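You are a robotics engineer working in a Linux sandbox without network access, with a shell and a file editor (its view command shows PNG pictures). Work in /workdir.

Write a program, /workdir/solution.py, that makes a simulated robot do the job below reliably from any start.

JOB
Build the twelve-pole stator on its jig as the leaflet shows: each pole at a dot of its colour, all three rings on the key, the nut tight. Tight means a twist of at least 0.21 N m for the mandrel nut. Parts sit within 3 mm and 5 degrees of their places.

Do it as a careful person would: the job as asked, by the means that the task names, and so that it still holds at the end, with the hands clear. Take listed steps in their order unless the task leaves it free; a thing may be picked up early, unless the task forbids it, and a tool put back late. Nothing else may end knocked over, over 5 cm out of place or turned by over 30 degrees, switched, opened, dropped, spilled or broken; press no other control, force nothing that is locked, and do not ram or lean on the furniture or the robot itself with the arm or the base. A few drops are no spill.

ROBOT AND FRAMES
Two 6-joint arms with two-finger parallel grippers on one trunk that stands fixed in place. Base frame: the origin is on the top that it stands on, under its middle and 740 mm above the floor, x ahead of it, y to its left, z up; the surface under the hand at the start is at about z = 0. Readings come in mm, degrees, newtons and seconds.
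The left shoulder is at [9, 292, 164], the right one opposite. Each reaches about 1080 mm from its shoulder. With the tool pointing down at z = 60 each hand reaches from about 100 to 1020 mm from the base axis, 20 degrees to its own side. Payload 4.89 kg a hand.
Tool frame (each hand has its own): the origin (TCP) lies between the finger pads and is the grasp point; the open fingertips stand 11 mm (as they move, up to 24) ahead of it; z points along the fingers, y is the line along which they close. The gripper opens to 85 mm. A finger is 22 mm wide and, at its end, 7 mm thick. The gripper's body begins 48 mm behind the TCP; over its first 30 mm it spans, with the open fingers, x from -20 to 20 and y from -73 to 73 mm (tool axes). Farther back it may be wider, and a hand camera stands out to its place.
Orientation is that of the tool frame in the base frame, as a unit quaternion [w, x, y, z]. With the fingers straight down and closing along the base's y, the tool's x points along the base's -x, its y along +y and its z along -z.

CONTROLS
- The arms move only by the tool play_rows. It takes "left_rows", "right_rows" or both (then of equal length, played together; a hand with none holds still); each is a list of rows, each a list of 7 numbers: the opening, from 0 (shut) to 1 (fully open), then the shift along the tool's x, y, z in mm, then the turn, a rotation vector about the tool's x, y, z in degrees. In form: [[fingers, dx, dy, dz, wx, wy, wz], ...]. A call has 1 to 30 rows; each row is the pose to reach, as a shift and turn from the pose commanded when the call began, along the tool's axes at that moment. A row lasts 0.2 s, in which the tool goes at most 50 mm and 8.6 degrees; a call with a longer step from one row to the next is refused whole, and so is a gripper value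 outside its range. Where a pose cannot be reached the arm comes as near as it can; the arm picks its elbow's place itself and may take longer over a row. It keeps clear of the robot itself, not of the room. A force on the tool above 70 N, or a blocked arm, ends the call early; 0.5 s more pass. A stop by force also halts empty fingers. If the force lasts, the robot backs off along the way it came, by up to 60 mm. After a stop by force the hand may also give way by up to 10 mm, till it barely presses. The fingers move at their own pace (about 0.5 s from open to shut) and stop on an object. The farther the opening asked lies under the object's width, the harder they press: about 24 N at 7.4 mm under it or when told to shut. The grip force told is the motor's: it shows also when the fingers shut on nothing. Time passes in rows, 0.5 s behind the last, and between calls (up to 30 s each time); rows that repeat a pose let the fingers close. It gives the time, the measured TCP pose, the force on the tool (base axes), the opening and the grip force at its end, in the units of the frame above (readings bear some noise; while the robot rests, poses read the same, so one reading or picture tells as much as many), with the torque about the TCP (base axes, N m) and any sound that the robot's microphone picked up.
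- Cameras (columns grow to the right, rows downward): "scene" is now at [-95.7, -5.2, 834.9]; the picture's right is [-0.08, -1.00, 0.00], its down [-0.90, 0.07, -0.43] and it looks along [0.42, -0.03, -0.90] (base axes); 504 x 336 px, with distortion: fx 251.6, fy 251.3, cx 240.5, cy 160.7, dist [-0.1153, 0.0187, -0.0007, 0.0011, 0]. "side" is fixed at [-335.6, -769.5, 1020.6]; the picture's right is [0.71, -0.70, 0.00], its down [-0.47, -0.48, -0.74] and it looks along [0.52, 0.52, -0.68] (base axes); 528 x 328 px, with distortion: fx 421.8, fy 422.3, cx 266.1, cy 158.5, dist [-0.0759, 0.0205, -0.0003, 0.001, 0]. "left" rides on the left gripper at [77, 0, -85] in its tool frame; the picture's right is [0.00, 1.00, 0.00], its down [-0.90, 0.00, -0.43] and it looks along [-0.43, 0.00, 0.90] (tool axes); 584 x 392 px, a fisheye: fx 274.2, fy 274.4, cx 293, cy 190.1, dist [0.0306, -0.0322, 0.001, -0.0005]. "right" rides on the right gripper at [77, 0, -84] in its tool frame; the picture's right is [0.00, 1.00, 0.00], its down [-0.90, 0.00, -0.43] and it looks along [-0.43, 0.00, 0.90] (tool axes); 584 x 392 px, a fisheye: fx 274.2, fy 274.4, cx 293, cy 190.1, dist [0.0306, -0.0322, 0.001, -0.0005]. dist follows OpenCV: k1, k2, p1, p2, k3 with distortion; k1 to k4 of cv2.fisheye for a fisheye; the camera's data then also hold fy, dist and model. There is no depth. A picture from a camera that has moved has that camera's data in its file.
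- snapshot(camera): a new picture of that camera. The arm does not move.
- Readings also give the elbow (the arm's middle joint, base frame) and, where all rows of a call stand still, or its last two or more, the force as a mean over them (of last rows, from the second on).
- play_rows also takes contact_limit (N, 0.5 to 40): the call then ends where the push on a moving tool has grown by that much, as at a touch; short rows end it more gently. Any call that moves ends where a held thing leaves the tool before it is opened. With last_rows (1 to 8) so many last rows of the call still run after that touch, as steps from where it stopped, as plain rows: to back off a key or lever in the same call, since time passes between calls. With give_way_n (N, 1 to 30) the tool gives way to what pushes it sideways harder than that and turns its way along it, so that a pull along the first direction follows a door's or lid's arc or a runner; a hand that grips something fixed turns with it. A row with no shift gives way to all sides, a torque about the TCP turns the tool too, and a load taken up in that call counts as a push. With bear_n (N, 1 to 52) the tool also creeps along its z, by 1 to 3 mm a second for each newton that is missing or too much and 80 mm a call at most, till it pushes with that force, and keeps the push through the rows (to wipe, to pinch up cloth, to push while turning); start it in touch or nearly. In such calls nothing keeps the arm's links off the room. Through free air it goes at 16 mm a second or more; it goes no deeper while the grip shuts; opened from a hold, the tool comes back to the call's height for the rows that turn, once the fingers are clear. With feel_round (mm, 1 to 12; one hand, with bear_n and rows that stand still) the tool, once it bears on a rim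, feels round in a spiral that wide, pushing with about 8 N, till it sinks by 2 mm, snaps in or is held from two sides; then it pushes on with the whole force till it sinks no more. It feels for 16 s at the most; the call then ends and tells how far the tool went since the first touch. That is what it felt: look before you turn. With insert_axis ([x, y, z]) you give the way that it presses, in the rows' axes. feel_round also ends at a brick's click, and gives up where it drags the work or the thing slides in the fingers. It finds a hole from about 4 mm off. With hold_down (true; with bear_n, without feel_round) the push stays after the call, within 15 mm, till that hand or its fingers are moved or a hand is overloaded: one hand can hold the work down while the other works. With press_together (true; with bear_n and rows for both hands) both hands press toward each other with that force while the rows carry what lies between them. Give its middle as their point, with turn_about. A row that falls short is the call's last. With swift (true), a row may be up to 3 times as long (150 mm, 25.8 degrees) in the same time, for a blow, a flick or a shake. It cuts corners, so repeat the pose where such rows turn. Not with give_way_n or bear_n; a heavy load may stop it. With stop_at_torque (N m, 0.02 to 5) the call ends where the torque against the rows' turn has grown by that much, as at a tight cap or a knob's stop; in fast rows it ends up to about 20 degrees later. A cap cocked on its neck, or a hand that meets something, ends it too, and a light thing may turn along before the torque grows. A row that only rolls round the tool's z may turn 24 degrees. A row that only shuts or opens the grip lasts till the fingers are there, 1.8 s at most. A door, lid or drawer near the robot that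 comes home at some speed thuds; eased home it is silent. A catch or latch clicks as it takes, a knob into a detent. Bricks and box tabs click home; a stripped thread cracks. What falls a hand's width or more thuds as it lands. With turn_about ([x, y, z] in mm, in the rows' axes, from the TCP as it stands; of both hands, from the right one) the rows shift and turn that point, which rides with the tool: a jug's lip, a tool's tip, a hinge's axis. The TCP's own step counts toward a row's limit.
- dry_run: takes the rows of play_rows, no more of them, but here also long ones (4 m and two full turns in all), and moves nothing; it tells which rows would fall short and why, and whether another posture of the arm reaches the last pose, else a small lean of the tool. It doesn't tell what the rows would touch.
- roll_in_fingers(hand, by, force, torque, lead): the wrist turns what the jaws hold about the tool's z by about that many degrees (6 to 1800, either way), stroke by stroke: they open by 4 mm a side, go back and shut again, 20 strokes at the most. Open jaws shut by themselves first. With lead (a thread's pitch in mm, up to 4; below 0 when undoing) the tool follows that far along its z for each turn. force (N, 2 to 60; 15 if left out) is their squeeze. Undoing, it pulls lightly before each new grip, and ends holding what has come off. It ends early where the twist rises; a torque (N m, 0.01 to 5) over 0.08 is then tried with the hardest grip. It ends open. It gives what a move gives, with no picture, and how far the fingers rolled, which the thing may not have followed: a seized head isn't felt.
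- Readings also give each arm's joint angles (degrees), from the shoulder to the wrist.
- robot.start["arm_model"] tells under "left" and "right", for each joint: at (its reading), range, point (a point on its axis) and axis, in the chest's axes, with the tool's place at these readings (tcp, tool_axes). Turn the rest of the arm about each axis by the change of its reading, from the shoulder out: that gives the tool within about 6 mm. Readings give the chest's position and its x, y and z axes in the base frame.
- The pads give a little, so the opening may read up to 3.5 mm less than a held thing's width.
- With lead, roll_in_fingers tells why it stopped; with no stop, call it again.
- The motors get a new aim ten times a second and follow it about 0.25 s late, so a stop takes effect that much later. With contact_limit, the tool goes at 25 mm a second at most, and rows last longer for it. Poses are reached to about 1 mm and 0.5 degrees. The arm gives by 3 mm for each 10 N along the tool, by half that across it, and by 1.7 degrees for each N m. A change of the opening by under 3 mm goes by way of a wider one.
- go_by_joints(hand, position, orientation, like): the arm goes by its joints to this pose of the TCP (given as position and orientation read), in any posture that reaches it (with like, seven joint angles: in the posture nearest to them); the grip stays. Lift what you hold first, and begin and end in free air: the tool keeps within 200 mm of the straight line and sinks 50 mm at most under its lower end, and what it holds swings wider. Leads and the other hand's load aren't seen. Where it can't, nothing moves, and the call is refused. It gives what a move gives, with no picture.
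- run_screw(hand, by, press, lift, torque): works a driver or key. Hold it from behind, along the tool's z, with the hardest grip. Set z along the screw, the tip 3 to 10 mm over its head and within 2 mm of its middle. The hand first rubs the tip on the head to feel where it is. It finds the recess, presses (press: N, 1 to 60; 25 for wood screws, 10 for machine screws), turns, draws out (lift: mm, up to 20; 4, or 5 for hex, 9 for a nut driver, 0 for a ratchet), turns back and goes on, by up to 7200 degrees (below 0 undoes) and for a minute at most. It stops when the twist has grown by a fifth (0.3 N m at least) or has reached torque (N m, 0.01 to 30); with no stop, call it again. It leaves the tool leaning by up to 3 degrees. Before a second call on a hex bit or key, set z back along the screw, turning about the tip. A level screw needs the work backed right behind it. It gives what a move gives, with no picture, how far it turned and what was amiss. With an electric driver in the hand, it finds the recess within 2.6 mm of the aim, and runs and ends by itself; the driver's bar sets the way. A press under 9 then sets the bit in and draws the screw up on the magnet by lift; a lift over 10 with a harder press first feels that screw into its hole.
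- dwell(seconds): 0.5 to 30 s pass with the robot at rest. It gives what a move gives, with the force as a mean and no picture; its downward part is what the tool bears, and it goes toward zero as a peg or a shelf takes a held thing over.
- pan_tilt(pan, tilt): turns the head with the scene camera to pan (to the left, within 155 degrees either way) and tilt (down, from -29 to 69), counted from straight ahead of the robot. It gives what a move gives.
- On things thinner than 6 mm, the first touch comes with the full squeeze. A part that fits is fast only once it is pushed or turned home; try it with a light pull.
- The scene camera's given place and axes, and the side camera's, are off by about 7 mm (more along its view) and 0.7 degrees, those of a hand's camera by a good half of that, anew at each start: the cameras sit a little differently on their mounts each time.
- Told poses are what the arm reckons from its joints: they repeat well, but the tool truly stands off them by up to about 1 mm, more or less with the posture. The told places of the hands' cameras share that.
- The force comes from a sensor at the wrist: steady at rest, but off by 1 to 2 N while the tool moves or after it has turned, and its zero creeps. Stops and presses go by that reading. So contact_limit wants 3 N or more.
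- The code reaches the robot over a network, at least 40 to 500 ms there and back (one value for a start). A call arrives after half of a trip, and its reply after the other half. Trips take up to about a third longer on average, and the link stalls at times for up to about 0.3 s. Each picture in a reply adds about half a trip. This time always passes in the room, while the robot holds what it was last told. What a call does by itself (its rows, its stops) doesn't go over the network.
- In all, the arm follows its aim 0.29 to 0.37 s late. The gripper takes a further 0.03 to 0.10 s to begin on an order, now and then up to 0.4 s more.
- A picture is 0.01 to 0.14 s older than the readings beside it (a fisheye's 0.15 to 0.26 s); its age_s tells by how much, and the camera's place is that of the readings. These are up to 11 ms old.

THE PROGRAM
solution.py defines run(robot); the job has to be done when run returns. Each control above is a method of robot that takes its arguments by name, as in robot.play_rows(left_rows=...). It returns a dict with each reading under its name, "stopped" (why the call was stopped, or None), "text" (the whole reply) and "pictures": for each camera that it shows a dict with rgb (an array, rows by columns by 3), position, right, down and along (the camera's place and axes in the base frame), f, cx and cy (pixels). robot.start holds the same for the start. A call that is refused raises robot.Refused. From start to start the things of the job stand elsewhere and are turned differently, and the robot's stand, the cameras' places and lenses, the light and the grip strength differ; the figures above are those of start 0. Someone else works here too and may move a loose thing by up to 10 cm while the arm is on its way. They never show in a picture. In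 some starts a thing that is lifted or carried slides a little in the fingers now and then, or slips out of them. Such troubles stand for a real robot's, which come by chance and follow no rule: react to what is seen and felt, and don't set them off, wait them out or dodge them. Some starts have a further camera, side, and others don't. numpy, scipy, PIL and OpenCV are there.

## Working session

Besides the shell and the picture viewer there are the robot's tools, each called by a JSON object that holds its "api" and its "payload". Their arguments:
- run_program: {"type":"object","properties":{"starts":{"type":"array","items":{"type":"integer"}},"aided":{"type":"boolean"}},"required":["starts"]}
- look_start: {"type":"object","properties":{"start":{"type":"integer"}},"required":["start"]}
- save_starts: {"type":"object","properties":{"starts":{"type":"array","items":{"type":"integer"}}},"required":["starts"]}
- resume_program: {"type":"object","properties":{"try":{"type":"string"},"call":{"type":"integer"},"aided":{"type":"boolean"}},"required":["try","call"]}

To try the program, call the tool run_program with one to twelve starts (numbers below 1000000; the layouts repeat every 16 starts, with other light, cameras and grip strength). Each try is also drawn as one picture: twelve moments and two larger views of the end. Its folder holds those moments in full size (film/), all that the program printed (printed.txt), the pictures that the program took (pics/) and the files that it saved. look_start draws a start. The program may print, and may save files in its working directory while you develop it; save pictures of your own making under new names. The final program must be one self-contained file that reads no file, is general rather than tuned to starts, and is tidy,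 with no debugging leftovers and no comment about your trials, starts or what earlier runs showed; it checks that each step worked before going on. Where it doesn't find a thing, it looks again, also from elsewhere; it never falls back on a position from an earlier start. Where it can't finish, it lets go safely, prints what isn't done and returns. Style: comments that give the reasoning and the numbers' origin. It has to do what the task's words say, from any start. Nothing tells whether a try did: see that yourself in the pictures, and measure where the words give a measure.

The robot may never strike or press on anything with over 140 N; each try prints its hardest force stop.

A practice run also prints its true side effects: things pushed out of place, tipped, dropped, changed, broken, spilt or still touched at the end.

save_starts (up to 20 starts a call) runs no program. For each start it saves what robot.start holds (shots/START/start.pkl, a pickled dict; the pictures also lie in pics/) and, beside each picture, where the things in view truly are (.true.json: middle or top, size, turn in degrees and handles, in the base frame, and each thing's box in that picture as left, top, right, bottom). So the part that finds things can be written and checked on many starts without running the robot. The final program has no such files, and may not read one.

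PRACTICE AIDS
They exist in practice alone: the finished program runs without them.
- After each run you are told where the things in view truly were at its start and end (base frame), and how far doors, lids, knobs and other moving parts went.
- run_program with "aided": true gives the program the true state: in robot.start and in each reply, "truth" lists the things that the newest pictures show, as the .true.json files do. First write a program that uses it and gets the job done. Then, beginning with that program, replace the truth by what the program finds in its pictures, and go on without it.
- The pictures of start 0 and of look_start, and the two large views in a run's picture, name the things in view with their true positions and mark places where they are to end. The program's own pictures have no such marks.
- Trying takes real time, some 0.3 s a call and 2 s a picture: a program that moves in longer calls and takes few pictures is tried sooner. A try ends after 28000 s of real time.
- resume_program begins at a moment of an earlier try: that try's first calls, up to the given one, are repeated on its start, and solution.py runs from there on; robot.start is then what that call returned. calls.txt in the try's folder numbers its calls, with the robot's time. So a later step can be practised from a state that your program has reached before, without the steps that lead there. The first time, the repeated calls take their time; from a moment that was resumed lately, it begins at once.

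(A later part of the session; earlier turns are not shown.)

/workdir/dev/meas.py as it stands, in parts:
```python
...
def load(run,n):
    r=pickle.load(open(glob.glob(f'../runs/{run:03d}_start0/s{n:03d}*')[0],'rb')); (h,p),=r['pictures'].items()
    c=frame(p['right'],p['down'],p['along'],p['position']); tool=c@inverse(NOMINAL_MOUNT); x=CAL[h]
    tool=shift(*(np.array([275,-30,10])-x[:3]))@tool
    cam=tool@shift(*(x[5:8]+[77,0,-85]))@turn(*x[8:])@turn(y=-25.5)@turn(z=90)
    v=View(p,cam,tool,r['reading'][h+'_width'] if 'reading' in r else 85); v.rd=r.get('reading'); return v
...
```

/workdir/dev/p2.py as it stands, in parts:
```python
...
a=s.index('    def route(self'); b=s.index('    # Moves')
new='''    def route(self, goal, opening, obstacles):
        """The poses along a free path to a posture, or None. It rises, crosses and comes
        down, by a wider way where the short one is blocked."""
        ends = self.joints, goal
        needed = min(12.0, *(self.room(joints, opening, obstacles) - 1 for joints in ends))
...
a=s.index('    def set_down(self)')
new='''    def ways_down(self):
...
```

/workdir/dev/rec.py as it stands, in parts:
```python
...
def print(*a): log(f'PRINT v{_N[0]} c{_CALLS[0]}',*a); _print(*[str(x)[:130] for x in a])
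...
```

{"api": "run_program", "payload": {"starts": [124,125,126,127,128,129,130,131,132,133,134,135]}}

```text
start 124: the program ran to its end; ended at 1781 s after 1078 calls; force stops 0; side effects: none; picture: runs/032_start124/film.png
truly, at the start (base frame, mm): slotted hub middle [399.0, 46.0, 10.0], turned 90.0 degrees; red pole middle [301.0, -283.0, 25.0], turned 86.0 degrees; yellow pole middle [291.0, 272.0, 25.0], turned -148.0 degrees; blue pole middle [135.0, 204.0, 21.0], turned 6.0 degrees; red pole middle [153.0, -69.0, 21.0], turned -85.0 degrees; yellow pole middle [322.0, 50.0, 21.0], turned 19.0 degrees; blue pole middle [239.0, -327.0, 25.0], turned 180.0 degrees; red pole middle [120.0, 45.0, 21.0], turned -168.0 degrees; yellow pole middle [258.0, 177.0, 25.0], turned 154.0 degrees; blue pole middle [307.0, -327.0, 25.0], turned 180.0 degrees; red pole middle [157.0, 252.0, 21.0], turned 165.0 degrees; yellow pole middle [221.0, -231.0, 25.0], turned 47.0 degrees; blue pole middle [372.0, -179.0, 21.0], turned 111.0 degrees; locking flange middle [428.0, 186.0, 9.0], turned 177.0 degrees; star ring middle [389.0, -78.0, 5.0], turned -130.0 degrees; terminal ring middle [453.0, -225.0, 9.0], turned -130.0 degrees
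truly, at the end (base frame, mm): slotted hub middle [275.0, -30.0, 28.0], turned 90.0 degrees; red pole middle [265.0, 8.0, 31.0], turned 104.0 degrees; yellow pole middle [247.0, -58.0, 31.0], turned -136.0 degrees; blue pole middle [312.0, -40.0, 31.0], turned -15.0 degrees; red pole middle [285.0, -68.0, 31.0], turned -75.0 degrees; yellow pole middle [302.0, -2.0, 31.0], turned 47.0 degrees; blue pole middle [237.0, -20.0, 31.0], turned 164.0 degrees; red pole middle [237.0, -40.0, 31.0], turned -165.0 degrees; yellow pole middle [247.0, -3.0, 31.0], turned 135.0 degrees; blue pole middle [265.0, -68.0, 31.0], turned -104.0 degrees; red pole middle [313.0, -20.0, 31.0], turned 17.0 degrees; yellow pole middle [302.0, -57.0, 31.0], turned -45.0 degrees; blue pole middle [285.0, 8.0, 31.0], turned 75.0 degrees; locking flange middle [275.0, -30.0, 47.0], turned 90.0 degrees; star ring middle [275.0, -30.0, 59.0], turned 90.0 degrees; terminal ring middle [275.0, -30.0, 73.0], turned 90.0 degrees
blue: it is not where it was
The stator is built and its nut is tight.

start 125: the program ran to its end; ended at 2490 s after 1387 calls; force stops 0; side effects: none; picture: runs/032_start125/film.png
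truly, at the start (base frame, mm): slotted hub middle [372.0, 79.0, 10.0], turned -75.0 degrees; red pole middle [280.0, -224.0, 25.0], turned -155.0 degrees; yellow pole middle [349.0, 328.0, 21.0], turned 78.0 degrees; blue pole middle [210.0, 254.0, 25.0], turned -108.0 degrees; red pole middle [104.0, -160.0, 21.0], turned 139.0 degrees; yellow pole middle [286.0, 179.0, 25.0], turned -4.0 degrees; blue pole middle [2.0, -230.0, 21.0], turned 110.0 degrees; red pole middle [190.0, 140.0, 25.0], turned 92.0 degrees; yellow pole middle [258.0, 247.0, 25.0], turned 178.0 degrees; blue pole middle [255.0, -317.0, 25.0], turned 108.0 degrees; red pole middle [105.0, 192.0, 21.0], turned 147.0 degrees; yellow pole middle [180.0, -211.0, 25.0], turned 143.0 degrees; blue pole middle [283.0, -130.0, 21.0], turned -17.0 degrees; locking flange middle [97.0, -2.0, 9.0], turned -178.0 degrees; star ring middle [380.0, -111.0, 5.0], turned -104.0 degrees; terminal ring middle [364.0, -216.0, 9.0], turned 88.0 degrees
truly, at the end (base frame, mm): slotted hub middle [225.0, -30.0, 28.0], turned 90.0 degrees; red pole middle [235.0, -68.0, 31.0], turned -76.0 degrees; yellow pole middle [197.0, -3.0, 31.0], turned 137.0 degrees; blue pole middle [215.0, -68.0, 31.0], turned -106.0 degrees; red pole middle [187.0, -40.0, 31.0], turned -165.0 degrees; yellow pole middle [252.0, -58.0, 31.0], turned -45.0 degrees; blue pole middle [235.0, 8.0, 31.0], turned 76.0 degrees; red pole middle [215.0, 8.0, 31.0], turned 106.0 degrees; yellow pole middle [197.0, -58.0, 31.0], turned -135.0 degrees; blue pole middle [187.0, -20.0, 31.0], turned 167.0 degrees; red pole middle [262.0, -20.0, 31.0], turned 16.0 degrees; yellow pole middle [253.0, -3.0, 31.0], turned 44.0 degrees; blue pole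 middle [262.0, -40.0, 31.0], turned -15.0 degrees; locking flange middle [225.0, -30.0, 47.0], turned 90.0 degrees; star ring middle [225.0, -30.0, 59.0], turned 90.0 degrees; terminal ring middle [225.0, -30.0, 73.0], turned 90.0 degrees
red: it has slid in the fingers
yellow: stopped in row 1 (right hand): the held thing left the tool
flange: it has slid in the fingers
flange: it doesn't go down over the key
star ring: stopped in row 1 (right hand): the held thing left the tool
The stator is built and its nut is tight.

start 126: the program ran to its end; ended at 1801 s after 1179 calls; force stops 0; side effects: none; picture: runs/032_start126/film.png
truly, at the start (base frame, mm): slotted hub middle [417.0, -82.0, 10.0], turned -78.0 degrees; red pole middle [264.0, -272.0, 25.0], turned -13.0 degrees; yellow pole middle [345.0, 323.0, 21.0], turned -66.0 degrees; blue pole middle [59.0, 117.0, 21.0], turned -30.0 degrees; red pole middle [159.0, -214.0, 25.0], turned 80.0 degrees; yellow pole middle [405.0, 49.0, 21.0], turned -95.0 degrees; blue pole middle [298.0, -415.0, 21.0], turned 174.0 degrees; red pole middle [128.0, 149.0, 21.0], turned -108.0 degrees; yellow pole middle [307.0, 205.0, 25.0], turned 180.0 degrees; blue pole middle [256.0, -318.0, 25.0], turned -172.0 degrees; red pole middle [256.0, 273.0, 25.0], turned -17.0 degrees; yellow pole middle [171.0, -282.0, 25.0], turned -15.0 degrees; blue pole middle [346.0, -89.0, 21.0], turned 147.0 degrees; locking flange middle [170.0, -62.0, 9.0], turned 112.0 degrees; star ring middle [476.0, -186.0, 5.0], turned -157.0 degrees; terminal ring middle [432.0, -297.0, 9.0], turned 88.0 degrees
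truly, at the end (base frame, mm): slotted hub middle [275.0, -30.0, 28.0], turned 90.0 degrees; red pole middle [285.0, -68.0, 31.0], turned -75.0 degrees; yellow pole middle [303.0, -3.0, 31.0], turned 46.0 degrees; blue pole middle [313.0, -40.0, 31.0], turned -14.0 degrees; red pole middle [265.0, 8.0, 31.0], turned 104.0 degrees; yellow pole middle [303.0, -58.0, 31.0], turned -45.0 degrees; blue pole middle [285.0, 7.0, 31.0], turned 75.0 degrees; red pole middle [238.0, -40.0, 31.0], turned -165.0 degrees; yellow pole middle [247.0, -58.0, 31.0], turned -135.0 degrees; blue pole middle [265.0, -68.0, 31.0], turned -104.0 degrees; red pole middle [313.0, -20.0, 31.0], turned 15.0 degrees; yellow pole middle [248.0, -2.0, 31.0], turned 135.0 degrees; blue pole middle [238.0, -20.0, 31.0], turned 165.0 degrees; locking flange middle [275.0, -30.0, 47.0], turned 90.0 degrees; star ring middle [275.0, -30.0, 59.0], turned 90.0 degrees; terminal ring middle [275.0, -30.0, 73.0], turned 90.0 degrees
yellow: it has slid in the fingers
blue: it is not where it was
blue: stopped in row 3 (right hand): the held thing left the tool
The stator is built and its nut is tight.

start 127: the program ran to its end; ended at 2824 s after 1516 calls; force stops 0; side effects: none; picture: runs/032_start127/film.png
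truly, at the start (base frame, mm): slotted hub middle [392.0, 147.0, 10.0], turned -95.0 degrees; red pole middle [291.0, -220.0, 25.0], turned -172.0 degrees; yellow pole middle [433.0, 292.0, 21.0], turned 142.0 degrees; blue pole middle [160.0, 173.0, 21.0], turned 91.0 degrees; red pole middle [106.0, 17.0, 21.0], turned 134.0 degrees; yellow pole middle [307.0, 193.0, 25.0], turned 180.0 degrees; blue pole middle [216.0, -279.0, 25.0], turned 162.0 degrees; red pole middle [253.0, 180.0, 25.0], turned 126.0 degrees; yellow pole middle [307.0, 255.0, 25.0], turned 180.0 degrees; blue pole middle [285.0, -274.0, 25.0], turned -161.0 degrees; red pole middle [379.0, 316.0, 21.0], turned -1.0 degrees; yellow pole middle [40.0, -157.0, 21.0], turned 72.0 degrees; blue pole middle [287.0, -144.0, 25.0], turned -138.0 degrees; locking flange middle [448.0, 22.0, 9.0], turned 136.0 degrees; star ring middle [410.0, -136.0, 5.0], turned 58.0 degrees; terminal ring middle [414.0, -244.0, 9.0], turned -64.0 degrees
truly, at the end (base frame, mm): slotted hub middle [275.0, 20.0, 28.0], turned 90.0 degrees; red pole middle [238.0, 10.0, 31.0], turned -166.0 degrees; yellow pole middle [303.0, -7.0, 31.0], turned -42.0 degrees; blue pole middle [285.0, 58.0, 31.0], turned 76.0 degrees; red pole middle [285.0, -18.0, 31.0], turned -74.0 degrees; yellow pole middle [248.0, -7.0, 31.0], turned -137.0 degrees; blue pole middle [313.0, 10.0, 31.0], turned -15.0 degrees; red pole middle [265.0, 58.0, 31.0], turned 104.0 degrees; yellow pole middle [248.0, 47.0, 31.0], turned 135.0 degrees; blue pole middle [238.0, 30.0, 31.0], turned 165.0 degrees; red pole middle [313.0, 30.0, 31.0], turned 16.0 degrees; yellow pole middle [303.0, 47.0, 31.0], turned 45.0 degrees; blue pole middle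 [265.0, -18.0, 31.0], turned -106.0 degrees; locking flange middle [275.0, 20.0, 47.0], turned 89.0 degrees; star ring middle [275.0, 20.0, 59.0], turned 90.0 degrees; terminal ring middle [275.0, 20.0, 73.0], turned 90.0 degrees
red: stopped in row 1 (right hand): the held thing left the tool
yellow: stopped in row 1 (right hand): the held thing left the tool
blue: stopped in row 9 (left hand): the arm was blocked (arm near the other arm)
blue: it has slid in the fingers
star ring: it has moved
terminal ring: stopped in row 8 (right hand): the held thing left the tool
The stator is built and its nut is tight.

start 128: the program ran to its end; ended at 1911 s after 1203 calls; force stops 0; side effects: none; picture: runs/032_start128/film.png
truly, at the start (base frame, mm): slotted hub middle [316.0, 361.0, 10.0], turned -127.0 degrees; red pole middle [299.0, -254.0, 25.0], turned 178.0 degrees; yellow pole middle [292.0, 254.0, 25.0], turned -150.0 degrees; blue pole middle [266.0, 155.0, 25.0], turned -82.0 degrees; red pole middle [131.0, -134.0, 21.0], turned -60.0 degrees; yellow pole middle [283.0, 92.0, 21.0], turned 84.0 degrees; blue pole middle [256.0, -309.0, 25.0], turned -157.0 degrees; red pole middle [126.0, -55.0, 21.0], turned -47.0 degrees; yellow pole middle [307.0, 205.0, 25.0], turned 180.0 degrees; blue pole middle [299.0, -429.0, 21.0], turned 113.0 degrees; red pole middle [94.0, 266.0, 21.0], turned -90.0 degrees; yellow pole middle [175.0, -268.0, 21.0], turned -118.0 degrees; blue pole middle [312.0, -200.0, 25.0], turned 8.0 degrees; locking flange middle [419.0, -71.0, 9.0], turned -124.0 degrees; star ring middle [428.0, -178.0, 5.0], turned -104.0 degrees; terminal ring middle [491.0, -301.0, 9.0], turned 168.0 degrees
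truly, at the end (base frame, mm): slotted hub middle [275.0, -30.0, 28.0], turned 90.0 degrees; red pole middle [238.0, -40.0, 31.0], turned -166.0 degrees; yellow pole middle [247.0, -57.0, 31.0], turned -136.0 degrees; blue pole middle [265.0, -68.0, 31.0], turned -104.0 degrees; red pole middle [265.0, 8.0, 31.0], turned 104.0 degrees; yellow pole middle [247.0, -2.0, 31.0], turned 135.0 degrees; blue pole middle [238.0, -20.0, 31.0], turned 165.0 degrees; red pole middle [313.0, -20.0, 31.0], turned 15.0 degrees; yellow pole middle [303.0, -3.0, 31.0], turned 45.0 degrees; blue pole middle [285.0, 8.0, 31.0], turned 75.0 degrees; red pole middle [285.0, -68.0, 31.0], turned -75.0 degrees; yellow pole middle [302.0, -58.0, 31.0], turned -46.0 degrees; blue pole middle [312.0, -40.0, 31.0], turned -15.0 degrees; locking flange middle [275.0, -30.0, 47.0], turned 89.0 degrees; star ring middle [275.0, -30.0, 59.0], turned 90.0 degrees; terminal ring middle [275.0, -30.0, 73.0], turned 91.0 degrees
red: it is not where it was
The stator is built and its nut is tight.

start 129: the program ran to its end; ended at 2232 s after 1278 calls; force stops 0; side effects: none; picture: runs/032_start129/film.png
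truly, at the start (base frame, mm): slotted hub middle [378.0, 34.0, 10.0], turned 32.0 degrees; red pole middle [333.0, -302.0, 25.0], turned -178.0 degrees; yellow pole middle [351.0, 270.0, 25.0], turned 174.0 degrees; blue pole middle [276.0, 215.0, 25.0], turned 174.0 degrees; red pole middle [213.0, -95.0, 22.0], turned 64.0 degrees; yellow pole middle [174.0, -13.0, 21.0], turned 109.0 degrees; blue pole middle [174.0, -253.0, 21.0], turned 129.0 degrees; red pole middle [131.0, 154.0, 21.0], turned -151.0 degrees; yellow pole middle [367.0, 211.0, 25.0], turned 114.0 degrees; blue pole middle [353.0, -341.0, 25.0], turned -87.0 degrees; red pole middle [53.0, 104.0, 21.0], turned -125.0 degrees; yellow pole middle [286.0, -295.0, 25.0], turned 88.0 degrees; blue pole middle [346.0, -218.0, 25.0], turned -123.0 degrees; locking flange middle [459.0, 190.0, 9.0], turned -11.0 degrees; star ring middle [374.0, -77.0, 5.0], turned 84.0 degrees; terminal ring middle [458.0, -195.0, 9.0], turned -126.0 degrees
truly, at the end (base frame, mm): slotted hub middle [275.0, -30.0, 28.0], turned 90.0 degrees; red pole middle [237.0, -40.0, 31.0], turned -166.0 degrees; yellow pole middle [303.0, -3.0, 31.0], turned 45.0 degrees; blue pole middle [238.0, -20.0, 31.0], turned 165.0 degrees; red pole middle [265.0, 8.0, 31.0], turned 105.0 degrees; yellow pole middle [247.0, -2.0, 31.0], turned 135.0 degrees; blue pole middle [285.0, 8.0, 31.0], turned 75.0 degrees; red pole middle [285.0, -68.0, 31.0], turned -77.0 degrees; yellow pole middle [247.0, -58.0, 31.0], turned -135.0 degrees; blue pole middle [313.0, -40.0, 31.0], turned -14.0 degrees; red pole middle [313.0, -20.0, 31.0], turned 15.0 degrees; yellow pole middle [303.0, -58.0, 31.0], turned -44.0 degrees; blue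 pole middle [265.0, -68.0, 31.0], turned -105.0 degrees; locking flange middle [275.0, -30.0, 47.0], turned 90.0 degrees; star ring middle [275.0, -30.0, 59.0], turned 90.0 degrees; terminal ring middle [275.0, -30.0, 73.0], turned 90.0 degrees
yellow: it has slid in the fingers
yellow: it doesn't come loose
yellow: it has slid in the fingers
blue: it is not where it was
flange: it has slid in the fingers
terminal ring: stopped in row 20 (right hand): the held thing left the tool
The stator is built and its nut is tight.

start 130: the program ran to its end; ended at 1774 s after 1157 calls; force stops 0; side effects: none; picture: runs/032_start130/film.png
truly, at the start (base frame, mm): slotted hub middle [351.0, 36.0, 10.0], turned 39.0 degrees; red pole middle [257.0, -265.0, 25.0], turned 180.0 degrees; yellow pole middle [163.0, 337.0, 21.0], turned 24.0 degrees; blue pole middle [190.0, 236.0, 25.0], turned -125.0 degrees; red pole middle [154.0, -109.0, 21.0], turned 82.0 degrees; yellow pole middle [249.0, 128.0, 25.0], turned -126.0 degrees; blue pole middle [78.0, -177.0, 21.0], turned -149.0 degrees; red pole middle [197.0, 136.0, 25.0], turned -179.0 degrees; yellow pole middle [249.0, 224.0, 25.0], turned 14.0 degrees; blue pole middle [257.0, -327.0, 25.0], turned 180.0 degrees; red pole middle [-19.0, 230.0, 21.0], turned -94.0 degrees; yellow pole middle [54.0, -250.0, 21.0], turned -56.0 degrees; blue pole middle [302.0, -78.0, 21.0], turned -2.0 degrees; locking flange middle [365.0, 244.0, 9.0], turned 5.0 degrees; star ring middle [391.0, -102.0, 5.0], turned -157.0 degrees; terminal ring middle [380.0, -242.0, 9.0], turned 103.0 degrees
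truly, at the end (base frame, mm): slotted hub middle [225.0, -30.0, 28.0], turned 90.0 degrees; red pole middle [188.0, -40.0, 31.0], turned -165.0 degrees; yellow pole middle [253.0, -3.0, 31.0], turned 44.0 degrees; blue pole middle [215.0, -68.0, 31.0], turned -105.0 degrees; red pole middle [263.0, -20.0, 31.0], turned 14.0 degrees; yellow pole middle [197.0, -58.0, 31.0], turned -136.0 degrees; blue pole middle [188.0, -20.0, 31.0], turned 165.0 degrees; red pole middle [215.0, 8.0, 31.0], turned 106.0 degrees; yellow pole middle [253.0, -58.0, 31.0], turned -45.0 degrees; blue pole middle [235.0, 7.0, 31.0], turned 75.0 degrees; red pole middle [235.0, -68.0, 31.0], turned -77.0 degrees; yellow pole middle [197.0, -2.0, 31.0], turned 137.0 degrees; blue pole middle [263.0, -40.0, 31.0], turned -15.0 degrees; locking flange middle [225.0, -30.0, 47.0], turned 90.0 degrees; terminal ring middle [225.0, -30.0, 73.0], turned 91.0 degrees; mandrel nut middle [225.0, -30.0, 84.0], turned -94.0 degrees
The stator is built and its nut is tight.

start 131: the program ran to its end; ended at 2050 s after 1332 calls; force stops 0; side effects: none; picture: runs/032_start131/film.png
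truly, at the start (base frame, mm): slotted hub middle [385.0, -37.0, 10.0], turned 43.0 degrees; red pole middle [307.0, -265.0, 25.0], turned 180.0 degrees; yellow pole middle [316.0, 296.0, 25.0], turned 105.0 degrees; blue pole middle [256.0, 211.0, 25.0], turned -157.0 degrees; red pole middle [157.0, -153.0, 21.0], turned 38.0 degrees; yellow pole middle [338.0, 153.0, 25.0], turned 175.0 degrees; blue pole middle [107.0, -249.0, 21.0], turned -154.0 degrees; red pole middle [132.0, 110.0, 21.0], turned 97.0 degrees; yellow pole middle [344.0, 215.0, 25.0], turned 175.0 degrees; blue pole middle [342.0, -439.0, 21.0], turned -156.0 degrees; red pole middle [155.0, 211.0, 21.0], turned -144.0 degrees; yellow pole middle [75.0, -181.0, 21.0], turned 148.0 degrees; blue pole middle [281.0, -181.0, 25.0], turned 2.0 degrees; locking flange middle [459.0, 257.0, 9.0], turned 71.0 degrees; star ring middle [434.0, -195.0, 5.0], turned 61.0 degrees; terminal ring middle [414.0, -300.0, 9.0], turned 106.0 degrees
truly, at the end (base frame, mm): slotted hub middle [275.0, -30.0, 28.0], turned 90.0 degrees; red pole middle [285.0, -68.0, 31.0], turned -75.0 degrees; yellow pole middle [248.0, -58.0, 31.0], turned -135.0 degrees; blue pole middle [237.0, -20.0, 31.0], turned 166.0 degrees; red pole middle [313.0, -19.0, 31.0], turned 17.0 degrees; yellow pole middle [247.0, -2.0, 31.0], turned 136.0 degrees; blue pole middle [285.0, 8.0, 31.0], turned 76.0 degrees; red pole middle [264.0, 8.0, 31.0], turned 106.0 degrees; yellow pole middle [303.0, -57.0, 31.0], turned -44.0 degrees; blue pole middle [265.0, -68.0, 31.0], turned -104.0 degrees; red pole middle [237.0, -40.0, 31.0], turned -166.0 degrees; yellow pole middle [302.0, -2.0, 31.0], turned 47.0 degrees; blue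 pole middle [312.0, -40.0, 31.0], turned -15.0 degrees; locking flange middle [275.0, -30.0, 47.0], turned 91.0 degrees; star ring middle [275.0, -30.0, 59.0], turned 90.0 degrees; terminal ring middle [275.0, -30.0, 73.0], turned 90.0 degrees
red: stopped in row 17 (right hand): the held thing left the tool
red: stopped in row 1 (left hand): the held thing left the tool
blue: stopped in row 1 (left hand): the held thing left the tool
The stator is built and its nut is tight.

start 132: the program ran to its end; ended at 1720 s after 1120 calls; force stops 0; side effects: none; picture: runs/032_start132/film.png
truly, at the start (base frame, mm): slotted hub middle [402.0, -102.0, 10.0], turned -56.0 degrees; red pole middle [318.0, -213.0, 25.0], turned 172.0 degrees; yellow pole middle [298.0, 244.0, 25.0], turned 14.0 degrees; blue pole middle [66.0, 55.0, 21.0], turned 150.0 degrees; red pole middle [67.0, -78.0, 21.0], turned 179.0 degrees; yellow pole middle [194.0, -77.0, 21.0], turned 92.0 degrees; blue pole middle [229.0, -298.0, 25.0], turned -149.0 degrees; red pole middle [180.0, 65.0, 21.0], turned 91.0 degrees; yellow pole middle [246.0, 215.0, 25.0], turned 134.0 degrees; blue pole middle [292.0, -339.0, 25.0], turned -147.0 degrees; red pole middle [233.0, 276.0, 25.0], turned 177.0 degrees; yellow pole middle [233.0, -227.0, 25.0], turned -48.0 degrees; blue pole middle [306.0, -113.0, 22.0], turned 122.0 degrees; locking flange middle [417.0, 191.0, 9.0], turned -45.0 degrees; star ring middle [390.0, -196.0, 5.0], turned -89.0 degrees; terminal ring middle [420.0, -275.0, 9.0], turned 105.0 degrees
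truly, at the end (base frame, mm): slotted hub middle [275.0, -30.0, 28.0], turned 90.0 degrees; red pole middle [237.0, -40.0, 31.0], turned -167.0 degrees; yellow pole middle [303.0, -58.0, 31.0], turned -44.0 degrees; blue pole middle [285.0, 8.0, 31.0], turned 75.0 degrees; red pole middle [265.0, 8.0, 31.0], turned 105.0 degrees; yellow pole middle [248.0, -3.0, 31.0], turned 135.0 degrees; blue pole middle [265.0, -67.0, 31.0], turned -105.0 degrees; red pole middle [313.0, -20.0, 31.0], turned 17.0 degrees; yellow pole middle [303.0, -2.0, 31.0], turned 46.0 degrees; blue pole middle [313.0, -40.0, 31.0], turned -16.0 degrees; red pole middle [285.0, -68.0, 31.0], turned -74.0 degrees; yellow pole middle [247.0, -57.0, 31.0], turned -136.0 degrees; blue pole middle [238.0, -20.0, 31.0], turned 165.0 degrees; locking flange middle [275.0, -30.0, 47.0], turned 91.0 degrees; star ring middle [275.0, -30.0, 59.0], turned 90.0 degrees; terminal ring middle [275.0, -30.0, 73.0], turned 90.0 degrees
The stator is built and its nut is tight.

start 133: the program ran to its end; ended at 1889 s after 1091 calls; force stops 0; side effects: none; picture: runs/032_start133/film.png
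truly, at the start (base frame, mm): slotted hub middle [449.0, 155.0, 10.0], turned -5.0 degrees; red pole middle [387.0, -217.0, 21.0], turned 61.0 degrees; yellow pole middle [242.0, 366.0, 21.0], turned -130.0 degrees; blue pole middle [154.0, 111.0, 21.0], turned 77.0 degrees; red pole middle [257.0, -243.0, 25.0], turned -130.0 degrees; yellow pole middle [307.0, 143.0, 25.0], turned 180.0 degrees; blue pole middle [367.0, -330.0, 21.0], turned -124.0 degrees; red pole middle [337.0, 63.0, 21.0], turned 20.0 degrees; yellow pole middle [321.0, 190.0, 25.0], turned 103.0 degrees; blue pole middle [276.0, -425.0, 21.0], turned 139.0 degrees; red pole middle [261.0, 247.0, 25.0], turned 13.0 degrees; yellow pole middle [247.0, -305.0, 25.0], turned 146.0 degrees; blue pole middle [307.0, -203.0, 25.0], turned 180.0 degrees; locking flange middle [410.0, 260.0, 9.0], turned -72.0 degrees; star ring middle [370.0, -75.0, 5.0], turned -10.0 degrees; terminal ring middle [456.0, -300.0, 9.0], turned 7.0 degrees
truly, at the end (base frame, mm): slotted hub middle [275.0, -30.0, 28.0], turned 90.0 degrees; red pole middle [265.0, 8.0, 31.0], turned 106.0 degrees; yellow pole middle [303.0, -58.0, 31.0], turned -46.0 degrees; blue pole middle [313.0, -40.0, 31.0], turned -14.0 degrees; red pole middle [238.0, -40.0, 31.0], turned -164.0 degrees; yellow pole middle [248.0, -57.0, 31.0], turned -136.0 degrees; blue pole middle [265.0, -68.0, 31.0], turned -105.0 degrees; red pole middle [313.0, -20.0, 31.0], turned 15.0 degrees; yellow pole middle [248.0, -2.0, 31.0], turned 135.0 degrees; blue pole middle [285.0, 8.0, 31.0], turned 76.0 degrees; red pole middle [285.0, -68.0, 31.0], turned -76.0 degrees; yellow pole middle [303.0, -2.0, 31.0], turned 46.0 degrees; blue pole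 middle [238.0, -20.0, 31.0], turned 166.0 degrees; locking flange middle [275.0, -30.0, 47.0], turned 91.0 degrees; star ring middle [275.0, -30.0, 59.0], turned 91.0 degrees; terminal ring middle [275.0, -30.0, 73.0], turned 90.0 degrees
The stator is built and its nut is tight.

start 134: the program ran to its end; ended at 1637 s after 1055 calls; force stops 0; side effects: none; picture: runs/032_start134/film.png
truly, at the start (base frame, mm): slotted hub middle [427.0, 29.0, 10.0], turned 147.0 degrees; red pole middle [307.0, -265.0, 25.0], turned 180.0 degrees; yellow pole middle [391.0, 329.0, 22.0], turned -157.0 degrees; blue pole middle [312.0, 229.0, 25.0], turned 89.0 degrees; red pole middle [172.0, -40.0, 21.0], turned -87.0 degrees; yellow pole middle [325.0, 84.0, 21.0], turned -131.0 degrees; blue pole middle [142.0, -219.0, 21.0], turned 128.0 degrees; red pole middle [148.0, 14.0, 21.0], turned -178.0 degrees; yellow pole middle [356.0, 214.0, 25.0], turned 164.0 degrees; blue pole middle [297.0, -312.0, 25.0], turned 42.0 degrees; red pole middle [45.0, 150.0, 21.0], turned -100.0 degrees; yellow pole middle [239.0, -265.0, 25.0], turned 180.0 degrees; blue pole middle [397.0, -71.0, 21.0], turned 4.0 degrees; locking flange middle [475.0, -75.0, 9.0], turned 96.0 degrees; star ring middle [449.0, -162.0, 5.0], turned -157.0 degrees; terminal ring middle [421.0, -283.0, 9.0], turned 118.0 degrees
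truly, at the end (base frame, mm): slotted hub middle [275.0, -30.0, 28.0], turned 90.0 degrees; red pole middle [237.0, -40.0, 31.0], turned -165.0 degrees; yellow pole middle [247.0, -58.0, 31.0], turned -135.0 degrees; blue pole middle [285.0, 8.0, 31.0], turned 75.0 degrees; red pole middle [313.0, -20.0, 31.0], turned 15.0 degrees; yellow pole middle [303.0, -58.0, 31.0], turned -46.0 degrees; blue pole middle [238.0, -20.0, 31.0], turned 165.0 degrees; red pole middle [265.0, 8.0, 31.0], turned 106.0 degrees; yellow pole middle [248.0, -2.0, 31.0], turned 133.0 degrees; blue pole middle [265.0, -68.0, 31.0], turned -105.0 degrees; red pole middle [285.0, -67.0, 31.0], turned -74.0 degrees; yellow pole middle [303.0, -2.0, 31.0], turned 45.0 degrees; blue pole middle [313.0, -40.0, 31.0], turned -15.0 degrees; locking flange middle [275.0, -30.0, 47.0], turned 90.0 degrees; star ring middle [275.0, -30.0, 59.0], turned 90.0 degrees; terminal ring middle [275.0, -30.0, 73.0], turned 90.0 degrees
The stator is built and its nut is tight.

start 135: the program ran to its end; ended at 1638 s after 1081 calls; force stops 0; side effects: none; picture: runs/032_start135/film.png
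truly, at the start (base frame, mm): slotted hub middle [481.0, 298.0, 10.0], turned 85.0 degrees; red pole middle [329.0, -289.0, 25.0], turned -72.0 degrees; yellow pole middle [371.0, 363.0, 21.0], turned 121.0 degrees; blue pole middle [55.0, 175.0, 21.0], turned -149.0 degrees; red pole middle [268.0, -201.0, 25.0], turned 164.0 degrees; yellow pole middle [324.0, 120.0, 25.0], turned -115.0 degrees; blue pole middle [234.0, -321.0, 25.0], turned 164.0 degrees; red pole middle [135.0, 83.0, 21.0], turned 99.0 degrees; yellow pole middle [311.0, 216.0, 25.0], turned 46.0 degrees; blue pole middle [315.0, -355.0, 25.0], turned 135.0 degrees; red pole middle [246.0, 375.0, 21.0], turned 37.0 degrees; yellow pole middle [255.0, -243.0, 25.0], turned -123.0 degrees; blue pole middle [361.0, -204.0, 25.0], turned -159.0 degrees; locking flange middle [406.0, -17.0, 9.0], turned -78.0 degrees; star ring middle [462.0, -131.0, 5.0], turned 41.0 degrees; terminal ring middle [458.0, -249.0, 9.0], turned -68.0 degrees
truly, at the end (base frame, mm): slotted hub middle [275.0, -30.0, 28.0], turned 90.0 degrees; red pole middle [285.0, -68.0, 31.0], turned -74.0 degrees; yellow pole middle [302.0, -58.0, 31.0], turned -45.0 degrees; blue pole middle [265.0, -67.0, 31.0], turned -106.0 degrees; red pole middle [237.0, -40.0, 31.0], turned -163.0 degrees; yellow pole middle [247.0, -58.0, 31.0], turned -135.0 degrees; blue pole middle [237.0, -20.0, 31.0], turned 165.0 degrees; red pole middle [265.0, 7.0, 31.0], turned 105.0 degrees; yellow pole middle [247.0, -3.0, 31.0], turned 135.0 degrees; blue pole middle [312.0, -40.0, 31.0], turned -15.0 degrees; red pole middle [312.0, -20.0, 31.0], turned 16.0 degrees; yellow pole middle [302.0, -2.0, 31.0], turned 45.0 degrees; blue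 pole middle [285.0, 7.0, 31.0], turned 75.0 degrees; locking flange middle [275.0, -30.0, 47.0], turned 90.0 degrees; star ring middle [275.0, -30.0, 59.0], turned 90.0 degrees; terminal ring middle [275.0, -30.0, 73.0], turned 90.0 degrees
The stator is built and its nut is tight.
```

```bash
cd /workdir && cp solution.py dev/final_032.py && cp -r dev/src dev/src_032; cat runs/032_start127/printed.txt | tail -12; head -5 runs/032_start127/calls.txt; awk '{print $4}' runs/032_start127/calls.txt | sort | uniq -c; grep -n -i "block\|stopp" runs/032_start127/calls.txt | head; ls runs/032_start127/pics | wc -l; ls runs/032_start130/pics/*.png | sort -t/ -k4 -n | tail -14
```

```text
red: stopped in row 1 (right hand): the held thing left the tool
yellow: stopped in row 1 (right hand): the held thing left the tool
blue: stopped in row 9 (left hand): the arm was blocked (arm near the other arm)
blue: it has slid in the fingers
star ring: it has moved
terminal ring: stopped in row 8 (right hand): the held thing left the tool
The stator is built and its nut is tight.
1 3.0 s dry_run
2 6.8 s play_rows
3 7.3 s dry_run
4 10.1 s play_rows
5 10.5 s snapshot
    623 dry_run
     72 go_by_joints
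    636 play_rows
      4 roll_in_fingers
    181 snapshot
370
runs/032_start130/pics/1085_right.png
runs/032_start130/pics/1099_right.png
runs/032_start130/pics/1110_left.png
runs/032_start130/pics/1116_left.png
runs/032_start130/pics/1122_left.png
runs/032_start130/pics/1133_left.png
runs/032_start130/pics/1150_left.png
runs/032_start130/pics/1154_left.png
runs/032_start130/pics/1160_left.png
runs/032_start130/pics/1171_right.png
runs/032_start130/pics/1177_right.png
runs/032_start130/pics/1183_right.png
runs/032_start130/pics/1196_right.png
runs/032_start130/pics/1216_right.png
```

```bash
cd /workdir && python3 - <<'E'
import glob,json,os,re
import numpy as np
fs=sorted(glob.glob('runs/032_start127/pics/*.json'),key=lambda f:int(os.path.basename(f).split('_')[0]))
print(json.load(open(fs[10])).keys())
calls=[l.split() for l in open('runs/032_start127/calls.txt')]
snaps=[c for c in calls if c[3]=='snapshot']
fs=[f for f in fs if not os.path.basename(f).startswith('000')]
for i,(f,c) in enumerate(zip(fs,snaps)):
    if 88<i<150:
        j=json.load(open(f)); p=np.array(j['position']); a=np.array(j['along']); q=p-a*(p[2]-20)/a[2]
        print(i,os.path.basename(f)[:-5],'call',c[0],c[1],p.round(),q.round()[:2])
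E
python3 - <<'E'
from PIL import Image
import glob,os
fs=sorted(glob.glob('/workdir/runs/032_start130/pics/*.png'),key=lambda f:int(os.path.basename(f).split('_')[0]))[-16:]
W=Image.new('RGB',(400*4,268*4))
for i,f in enumerate(fs): W.paste(Image.open(f).resize((400,268)),(400*(i%4),268*(i//4)))
W.save('/workdir/pics/s130_end.png')
E
```

```text
dict_keys(['position', 'right', 'down', 'along', 'f', 'cx', 'cy', 'fy', 'dist', 'model', 'age_s'])
89 779_right call 723 1282.1 [ 113. -180.  184.] [  40. -156.]
90 801_left call 744 1313.7 [  29. -140.  328.] [  76. -212.]
91 804_left call 747 1318.0 [  52. -141.  328.] [   1. -210.]
92 807_left call 750 1325.5 [ -12. -158.  175.] [  51. -229.]
93 813_left call 756 1333.9 [  70. -162.  176.] [  -1. -226.]
94 824_left call 766 1358.0 [   2. -299.  144.] [  28. -203.]
95 846_left call 788 1399.2 [  94. -124.  175.] [ 171. -182.]
96 852_left call 794 1407.5 [ 176. -114.  175.] [ 119. -190.]
97 860_left call 802 1423.5 [  68. -134.  183.] [ 144. -153.]
98 873_left call 814 1441.7 [250. 101. 209.] [314.  38.]
99 889_left call 830 1471.0 [276.  19. 217.] [301.  -6.]
100 893_left call 834 1475.6 [276.  19. 217.] [301.  -6.]
101 897_left call 838 1480.3 [276.  19. 217.] [301.  -6.]
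102 903_left call 844 1488.7 [276.  19. 217.] [305.  39.]
103 918_left call 858 1512.0 [276.  19. 217.] [302.  -5.]
104 929_right call 869 1532.1 [194. 127. 168.] [142. 201.]
105 935_right call 875 1540.7 [113. 141. 168.] [187. 194.]
106 943_right call 883 1558.8 [238. 175. 184.] [159. 174.]
107 954_right call 894 1576.3 [360.  39. 208.] [273.  62.]
108 971_right call 910 1606.0 [275.  21. 217.] [242.  29.]
109 975_right call 914 1610.7 [275.  21. 217.] [242.  29.]
110 979_right call 918 1615.4 [276.  21. 217.] [242.  29.]
111 990_left call 929 1635.5 [ 234. -122.  173.] [ 320. -159.]
112 996_left call 935 1643.8 [310. -91. 173.] [ 273. -177.]
113 1002_left call 941 1659.0 [236. -88. 188.] [ 289. -148.]
114 1014_left call 952 1676.2 [192.   1. 208.] [278. -23.]
115 1030_left call 968 1706.0 [276.  20. 217.] [310.  10.]
116 1034_left call 972 1710.6 [277.  19. 217.] [310.   9.]
117 1038_left call 976 1715.5 [277.  19. 217.] [310.  10.]
118 1042_left call 980 1724.1 [ 232. -248.  173.] [ 316. -290.]
119 1048_left call 986 1732.3 [ 311. -222.  173.] [ 269. -306.]
120 1054_left call 992 1746.4 [ 258. -202.  188.] [ 286. -277.]
121 1067_left call 1004 1765.0 [258. 104. 208.] [235.  17.]
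122 1083_left call 1020 1794.6 [277.  20. 217.] [267. -14.]
123 1087_left call 1024 1799.3 [277.  19. 217.] [267. -15.]
124 1091_left call 1028 1804.0 [277.  19. 217.] [267. -15.]
125 1097_left call 1034 1812.5 [276.  19. 216.] [308.   4.]
126 1101_left call 1038 1820.8 [ 166. -248.  172.] [ 245. -298.]
127 1107_left call 1044 1829.3 [ 248. -230.  172.] [ 198. -308.]
128 1113_left call 1050 1842.9 [ 240. -207.  187.] [ 215. -283.]
129 1127_left call 1063 1865.1 [295. -65. 208.] [318.  20.]
130 1144_left call 1080 1898.0 [ 113. -107.  169.] [ 188. -159.]
131 1150_left call 1086 1906.4 [193. -93. 169.] [ 142. -167.]
132 1158_left call 1094 1926.0 [ 139. -215.  184.] [ 161. -140.]
133 1170_left call 1106 1944.0 [295. -66. 208.] [318.  20.]
134 1187_left call 1122 1974.0 [276.  19. 217.] [286.  52.]
135 1191_left call 1126 1978.6 [276.  19. 217.] [286.  52.]
136 1195_left call 1130 1983.2 [276.  19. 217.] [286.  53.]
137 1203_left call 1138 1998.2 [276.  19. 217.] [245.  34.]
138 1221_left call 1156 2030.6 [276.  19. 217.] [268.  53.]
139 1229_left call 1164 2045.6 [276.  20. 217.] [242.  16.]
140 1248_left call 1182 2077.7 [276.  19. 217.] [268.  53.]
141 1256_left call 1190 2092.7 [277.  19. 216.] [242.  16.]
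142 1270_left call 1204 2115.6 [276.  19. 217.] [252.  -6.]
143 1276_left call 1210 2123.9 [277.  19. 217.] [296.  -9.]
144 1290_left call 1224 2146.5 [276.  19. 217.] [310.   9.]
145 1296_left call 1230 2154.9 [276.  19. 217.] [292.  50.]
146 1300_left call 1234 2165.8 [391.  20. 157.] [475.  20.]
147 1307_left call 1240 2174.1 [451.  78. 158.] [450.  -6.]
148 1313_left call 1246 2185.0 [502.  76. 159.] [456.  28.]
149 1324_left call 1257 2201.8 [353.  18. 214.] [261.  19.]
```

View /workdir/pics/s130_end.png

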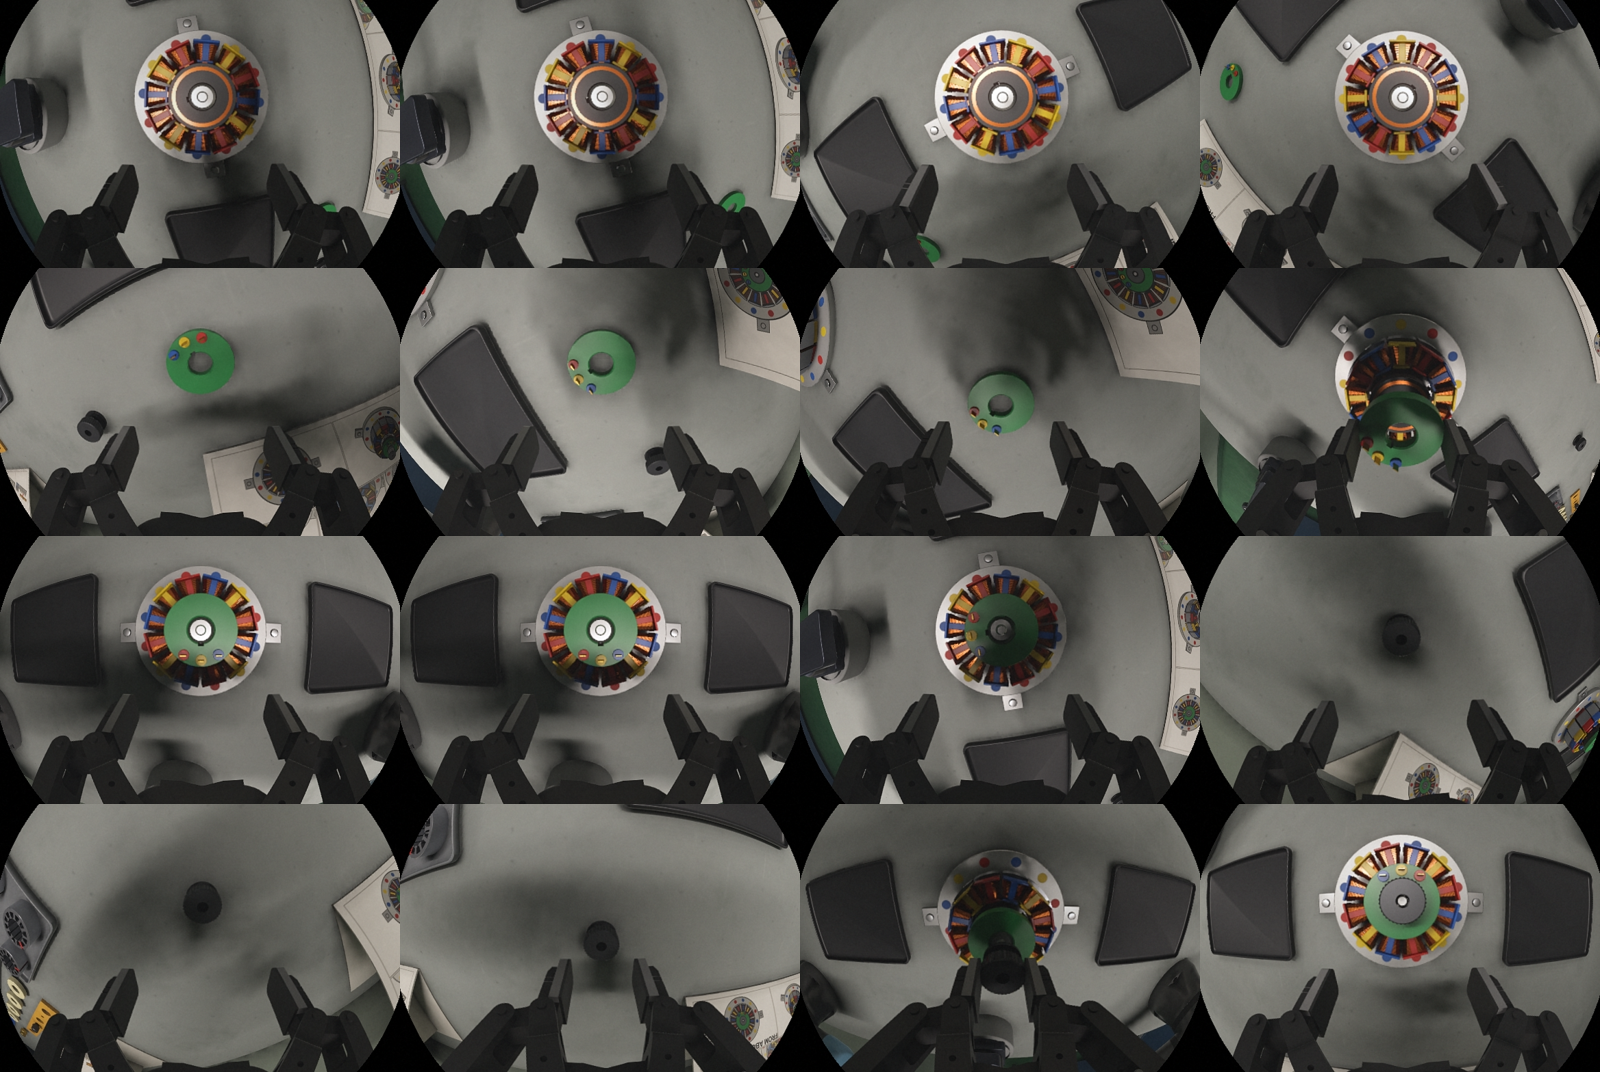

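```bash
cd /workdir && awk 'NR>=856 && NR<=1125 {printf "%s:%s(%.1f) ", $1, substr($4,1,4), $2-p} {p=$2} $4=="snapshot" && NR>=856 && NR<=1125 {print ""}' runs/032_start127/calls.txt
```

```text
856:dry_(0.5) 857:play(3.4) 858:snap(0.4) 
859:dry_(2.8) 860:dry_(0.5) 861:play(5.1) 862:dry_(0.3) 863:play(1.5) 864:dry_(0.5) 865:dry_(0.5) 866:play(2.6) 867:dry_(2.0) 868:play(4.0) 869:snap(0.3) 
870:dry_(0.7) 871:dry_(0.5) 872:play(5.0) 873:dry_(0.4) 874:play(1.6) 875:snap(0.4) 
876:dry_(7.3) 877:dry_(0.5) 878:dry_(0.5) 879:play(5.0) 880:dry_(0.4) 881:play(2.8) 882:go_b(1.2) 883:snap(0.4) 
884:play(2.4) 885:play(3.1) 886:play(2.3) 887:play(1.4) 888:play(1.7) 889:dry_(0.3) 890:dry_(0.5) 891:dry_(0.4) 892:play(3.8) 893:go_b(1.3) 894:snap(0.3) 
895:play(4.2) 896:play(4.1) 897:play(2.0) 898:play(1.6) 899:play(2.0) 900:dry_(0.4) 901:dry_(0.5) 902:dry_(0.4) 903:play(3.2) 904:go_b(1.2) 905:play(3.7) 906:play(1.6) 907:dry_(0.5) 908:dry_(0.5) 909:play(3.4) 910:snap(0.4) 
911:dry_(0.7) 912:dry_(0.4) 913:play(3.2) 914:snap(0.4) 
915:dry_(0.7) 916:dry_(0.4) 917:play(3.2) 918:snap(0.4) 
919:dry_(2.8) 920:dry_(0.4) 921:play(5.1) 922:dry_(0.4) 923:play(2.2) 924:dry_(0.6) 925:play(5.0) 926:dry_(0.4) 927:play(1.6) 928:go_b(1.2) 929:snap(0.4) 
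930:dry_(0.7) 931:dry_(0.4) 932:play(5.0) 933:dry_(0.4) 934:play(1.5) 935:snap(0.3) 
936:dry_(7.9) 937:dry_(0.4) 938:dry_(0.4) 939:play(4.9) 940:go_b(1.2) 941:snap(0.4) 
942:play(2.3) 943:play(3.2) 944:play(1.8) 945:play(1.5) 946:play(1.6) 947:dry_(0.5) 948:dry_(0.4) 949:dry_(0.4) 950:play(3.9) 951:go_b(1.2) 952:snap(0.4) 
953:play(4.0) 954:play(4.0) 955:play(2.0) 956:play(2.1) 957:play(2.0) 958:dry_(0.4) 959:dry_(0.5) 960:dry_(0.4) 961:play(3.2) 962:go_b(1.2) 963:play(3.7) 964:play(1.6) 965:dry_(0.4) 966:dry_(0.5) 967:play(3.4) 968:snap(0.4) 
969:dry_(0.6) 970:dry_(0.4) 971:play(3.2) 972:snap(0.4) 
973:dry_(0.9) 974:dry_(0.3) 975:play(3.3) 976:snap(0.4) 
977:dry_(3.2) 978:dry_(0.4) 979:play(4.6) 980:snap(0.4) 
981:dry_(0.7) 982:dry_(0.4) 983:play(5.0) 984:dry_(0.4) 985:play(1.4) 986:snap(0.3) 
987:dry_(7.3) 988:dry_(0.5) 989:dry_(0.4) 990:play(4.2) 991:go_b(1.3) 992:snap(0.4) 
993:play(2.4) 994:play(3.2) 995:play(1.9) 996:play(1.4) 997:play(1.6) 998:dry_(0.4) 999:dry_(0.4) 1000:dry_(0.5) 1001:dry_(0.5) 1002:play(4.6) 1003:go_b(1.3) 1004:snap(0.4) 
1005:play(3.8) 1006:play(4.0) 1007:play(2.0) 1008:play(2.2) 1009:play(2.1) 1010:dry_(0.4) 1011:dry_(0.4) 1012:dry_(0.4) 1013:play(3.2) 1014:go_b(1.2) 1015:play(3.6) 1016:play(1.7) 1017:dry_(0.4) 1018:dry_(0.4) 1019:play(3.4) 1020:snap(0.4) 
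1021:dry_(0.7) 1022:dry_(0.4) 1023:play(3.2) 1024:snap(0.4) 
1025:dry_(0.8) 1026:dry_(0.4) 1027:play(3.2) 1028:snap(0.3) 
1029:dry_(1.1) 1030:dry_(0.4) 1031:play(5.1) 1032:dry_(0.3) 1033:play(1.2) 1034:snap(0.4) 
1035:dry_(2.9) 1036:dry_(0.4) 1037:play(4.7) 1038:snap(0.3) 
1039:dry_(0.7) 1040:dry_(0.5) 1041:play(5.0) 1042:dry_(0.4) 1043:play(1.4) 1044:snap(0.5) 
1045:dry_(7.6) 1046:dry_(0.5) 1047:dry_(0.4) 1048:play(3.4) 1049:go_b(1.3) 1050:snap(0.4) 
1051:play(2.3) 1052:play(3.2) 1053:play(1.9) 1054:play(1.4) 1055:play(1.6) 1056:dry_(0.4) 1057:dry_(0.5) 1058:dry_(0.5) 1059:play(5.0) 1060:dry_(0.4) 1061:play(3.4) 1062:go_b(1.2) 1063:snap(0.4) 
1064:play(2.7) 1065:play(1.4) 1066:dry_(0.9) 1067:dry_(0.5) 1068:dry_(0.5) 1069:play(4.3) 1070:go_b(1.1) 1071:play(2.9) 1072:play(4.2) 1073:play(1.8) 1074:play(1.8) 1075:dry_(2.8) 1076:dry_(0.4) 1077:play(5.0) 1078:dry_(0.4) 1079:play(1.9) 1080:snap(0.3) 
1081:dry_(0.7) 1082:dry_(0.5) 1083:play(5.0) 1084:dry_(0.4) 1085:play(1.4) 1086:snap(0.4) 
1087:dry_(7.7) 1088:dry_(0.4) 1089:dry_(0.5) 1090:play(5.0) 1091:dry_(0.4) 1092:play(4.0) 1093:go_b(1.3) 1094:snap(0.3) 
1095:play(2.4) 1096:play(3.2) 1097:play(1.9) 1098:play(1.4) 1099:play(1.6) 1100:dry_(0.4) 1101:dry_(0.5) 1102:dry_(0.5) 1103:dry_(0.5) 1104:play(4.1) 1105:go_b(1.2) 1106:snap(0.3) 
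1107:play(3.8) 1108:play(4.0) 1109:play(2.2) 1110:play(2.0) 1111:play(2.0) 1112:dry_(0.4) 1113:dry_(0.5) 1114:dry_(0.4) 1115:play(3.4) 1116:go_b(1.2) 1117:play(3.6) 1118:play(1.7) 1119:dry_(0.5) 1120:dry_(0.4) 1121:play(3.4) 1122:snap(0.5) 
1123:dry_(0.6) 1124:dry_(0.4) 1125:play(3.2) 
```

```bash
cd /workdir && cat dev/u10.py | head -40; ls shots | head -30; cat runs/032_start127/pics/929_right.json; ls runs/032_start127/film
```

```text
from tg import *
for s in map(int,sys.argv[1:]):
    j=setup(s); b=j.bench; c=j.cell; o=[]
    for a in c.arms: a.can_follow=lambda *a,**k: True
    for k,p in enumerate(b.parts):
        pl=next(b.plans(p,b.arms_for(p.middle),STEPS[p.name]),None)
        if not pl: continue
        a,g=pl; w=way_in(p.pose@g.pose); _,a.joints,sw=c.reach(a,w,g.opening); a.pose=w[0]; a.asked_opening=0
        seat=STEPS[p.name][k%len(STEPS[p.name])]; goal=a.jig@seat@g.pose; h=14+(POLES_TOP if p.shape is POLE else STUD_TOP)
        r=c.reach(a,[shift(z=h-seat[2,3])@goal,goal],g.width)
        if r:
            path=a.route(r[1],g.width,c.obstacles(a,sw))
            if path:
                P=np.array(a.poses(path)); z=P[:,2,3]; d=np.linalg.norm((P-a.jig)[:,:2,3],axis=1)
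                o.append(f'{p.name[:3]} n{len(z)} z{np.median(z[4:]):.0f}/{z[4:].min():.0f}/{z.max():.0f}')
            else: o.append('NONE')
        a.asked_opening=85; a.joints=parked(10.)
    print(s,'; '.join(o))
0
1
10
11
12
13
14
15
2
3
4
5
6
7
8
9
{"position": [194.5, 126.9, 168.4], "right": [-0.816, -0.578, -0.0009], "down": [-0.4933, 0.6956, 0.5223], "along": [-0.3013, 0.4266, -0.8528], "f": 274.2, "cx": 293.0, "cy": 190.1, "fy": 274.4, "dist": [0.0306, -0.0322, 0.001, -0.0005], "model": "fisheye", "age_s": 0.247}00_0s.png
01_58s.png
02_114s.png
03_271s.png
04_417s.png
05_642s.png
06_885s.png
07_1096s.png
08_1356s.png
09_1852s.png
10_2288s.png
11_2824s.png
```

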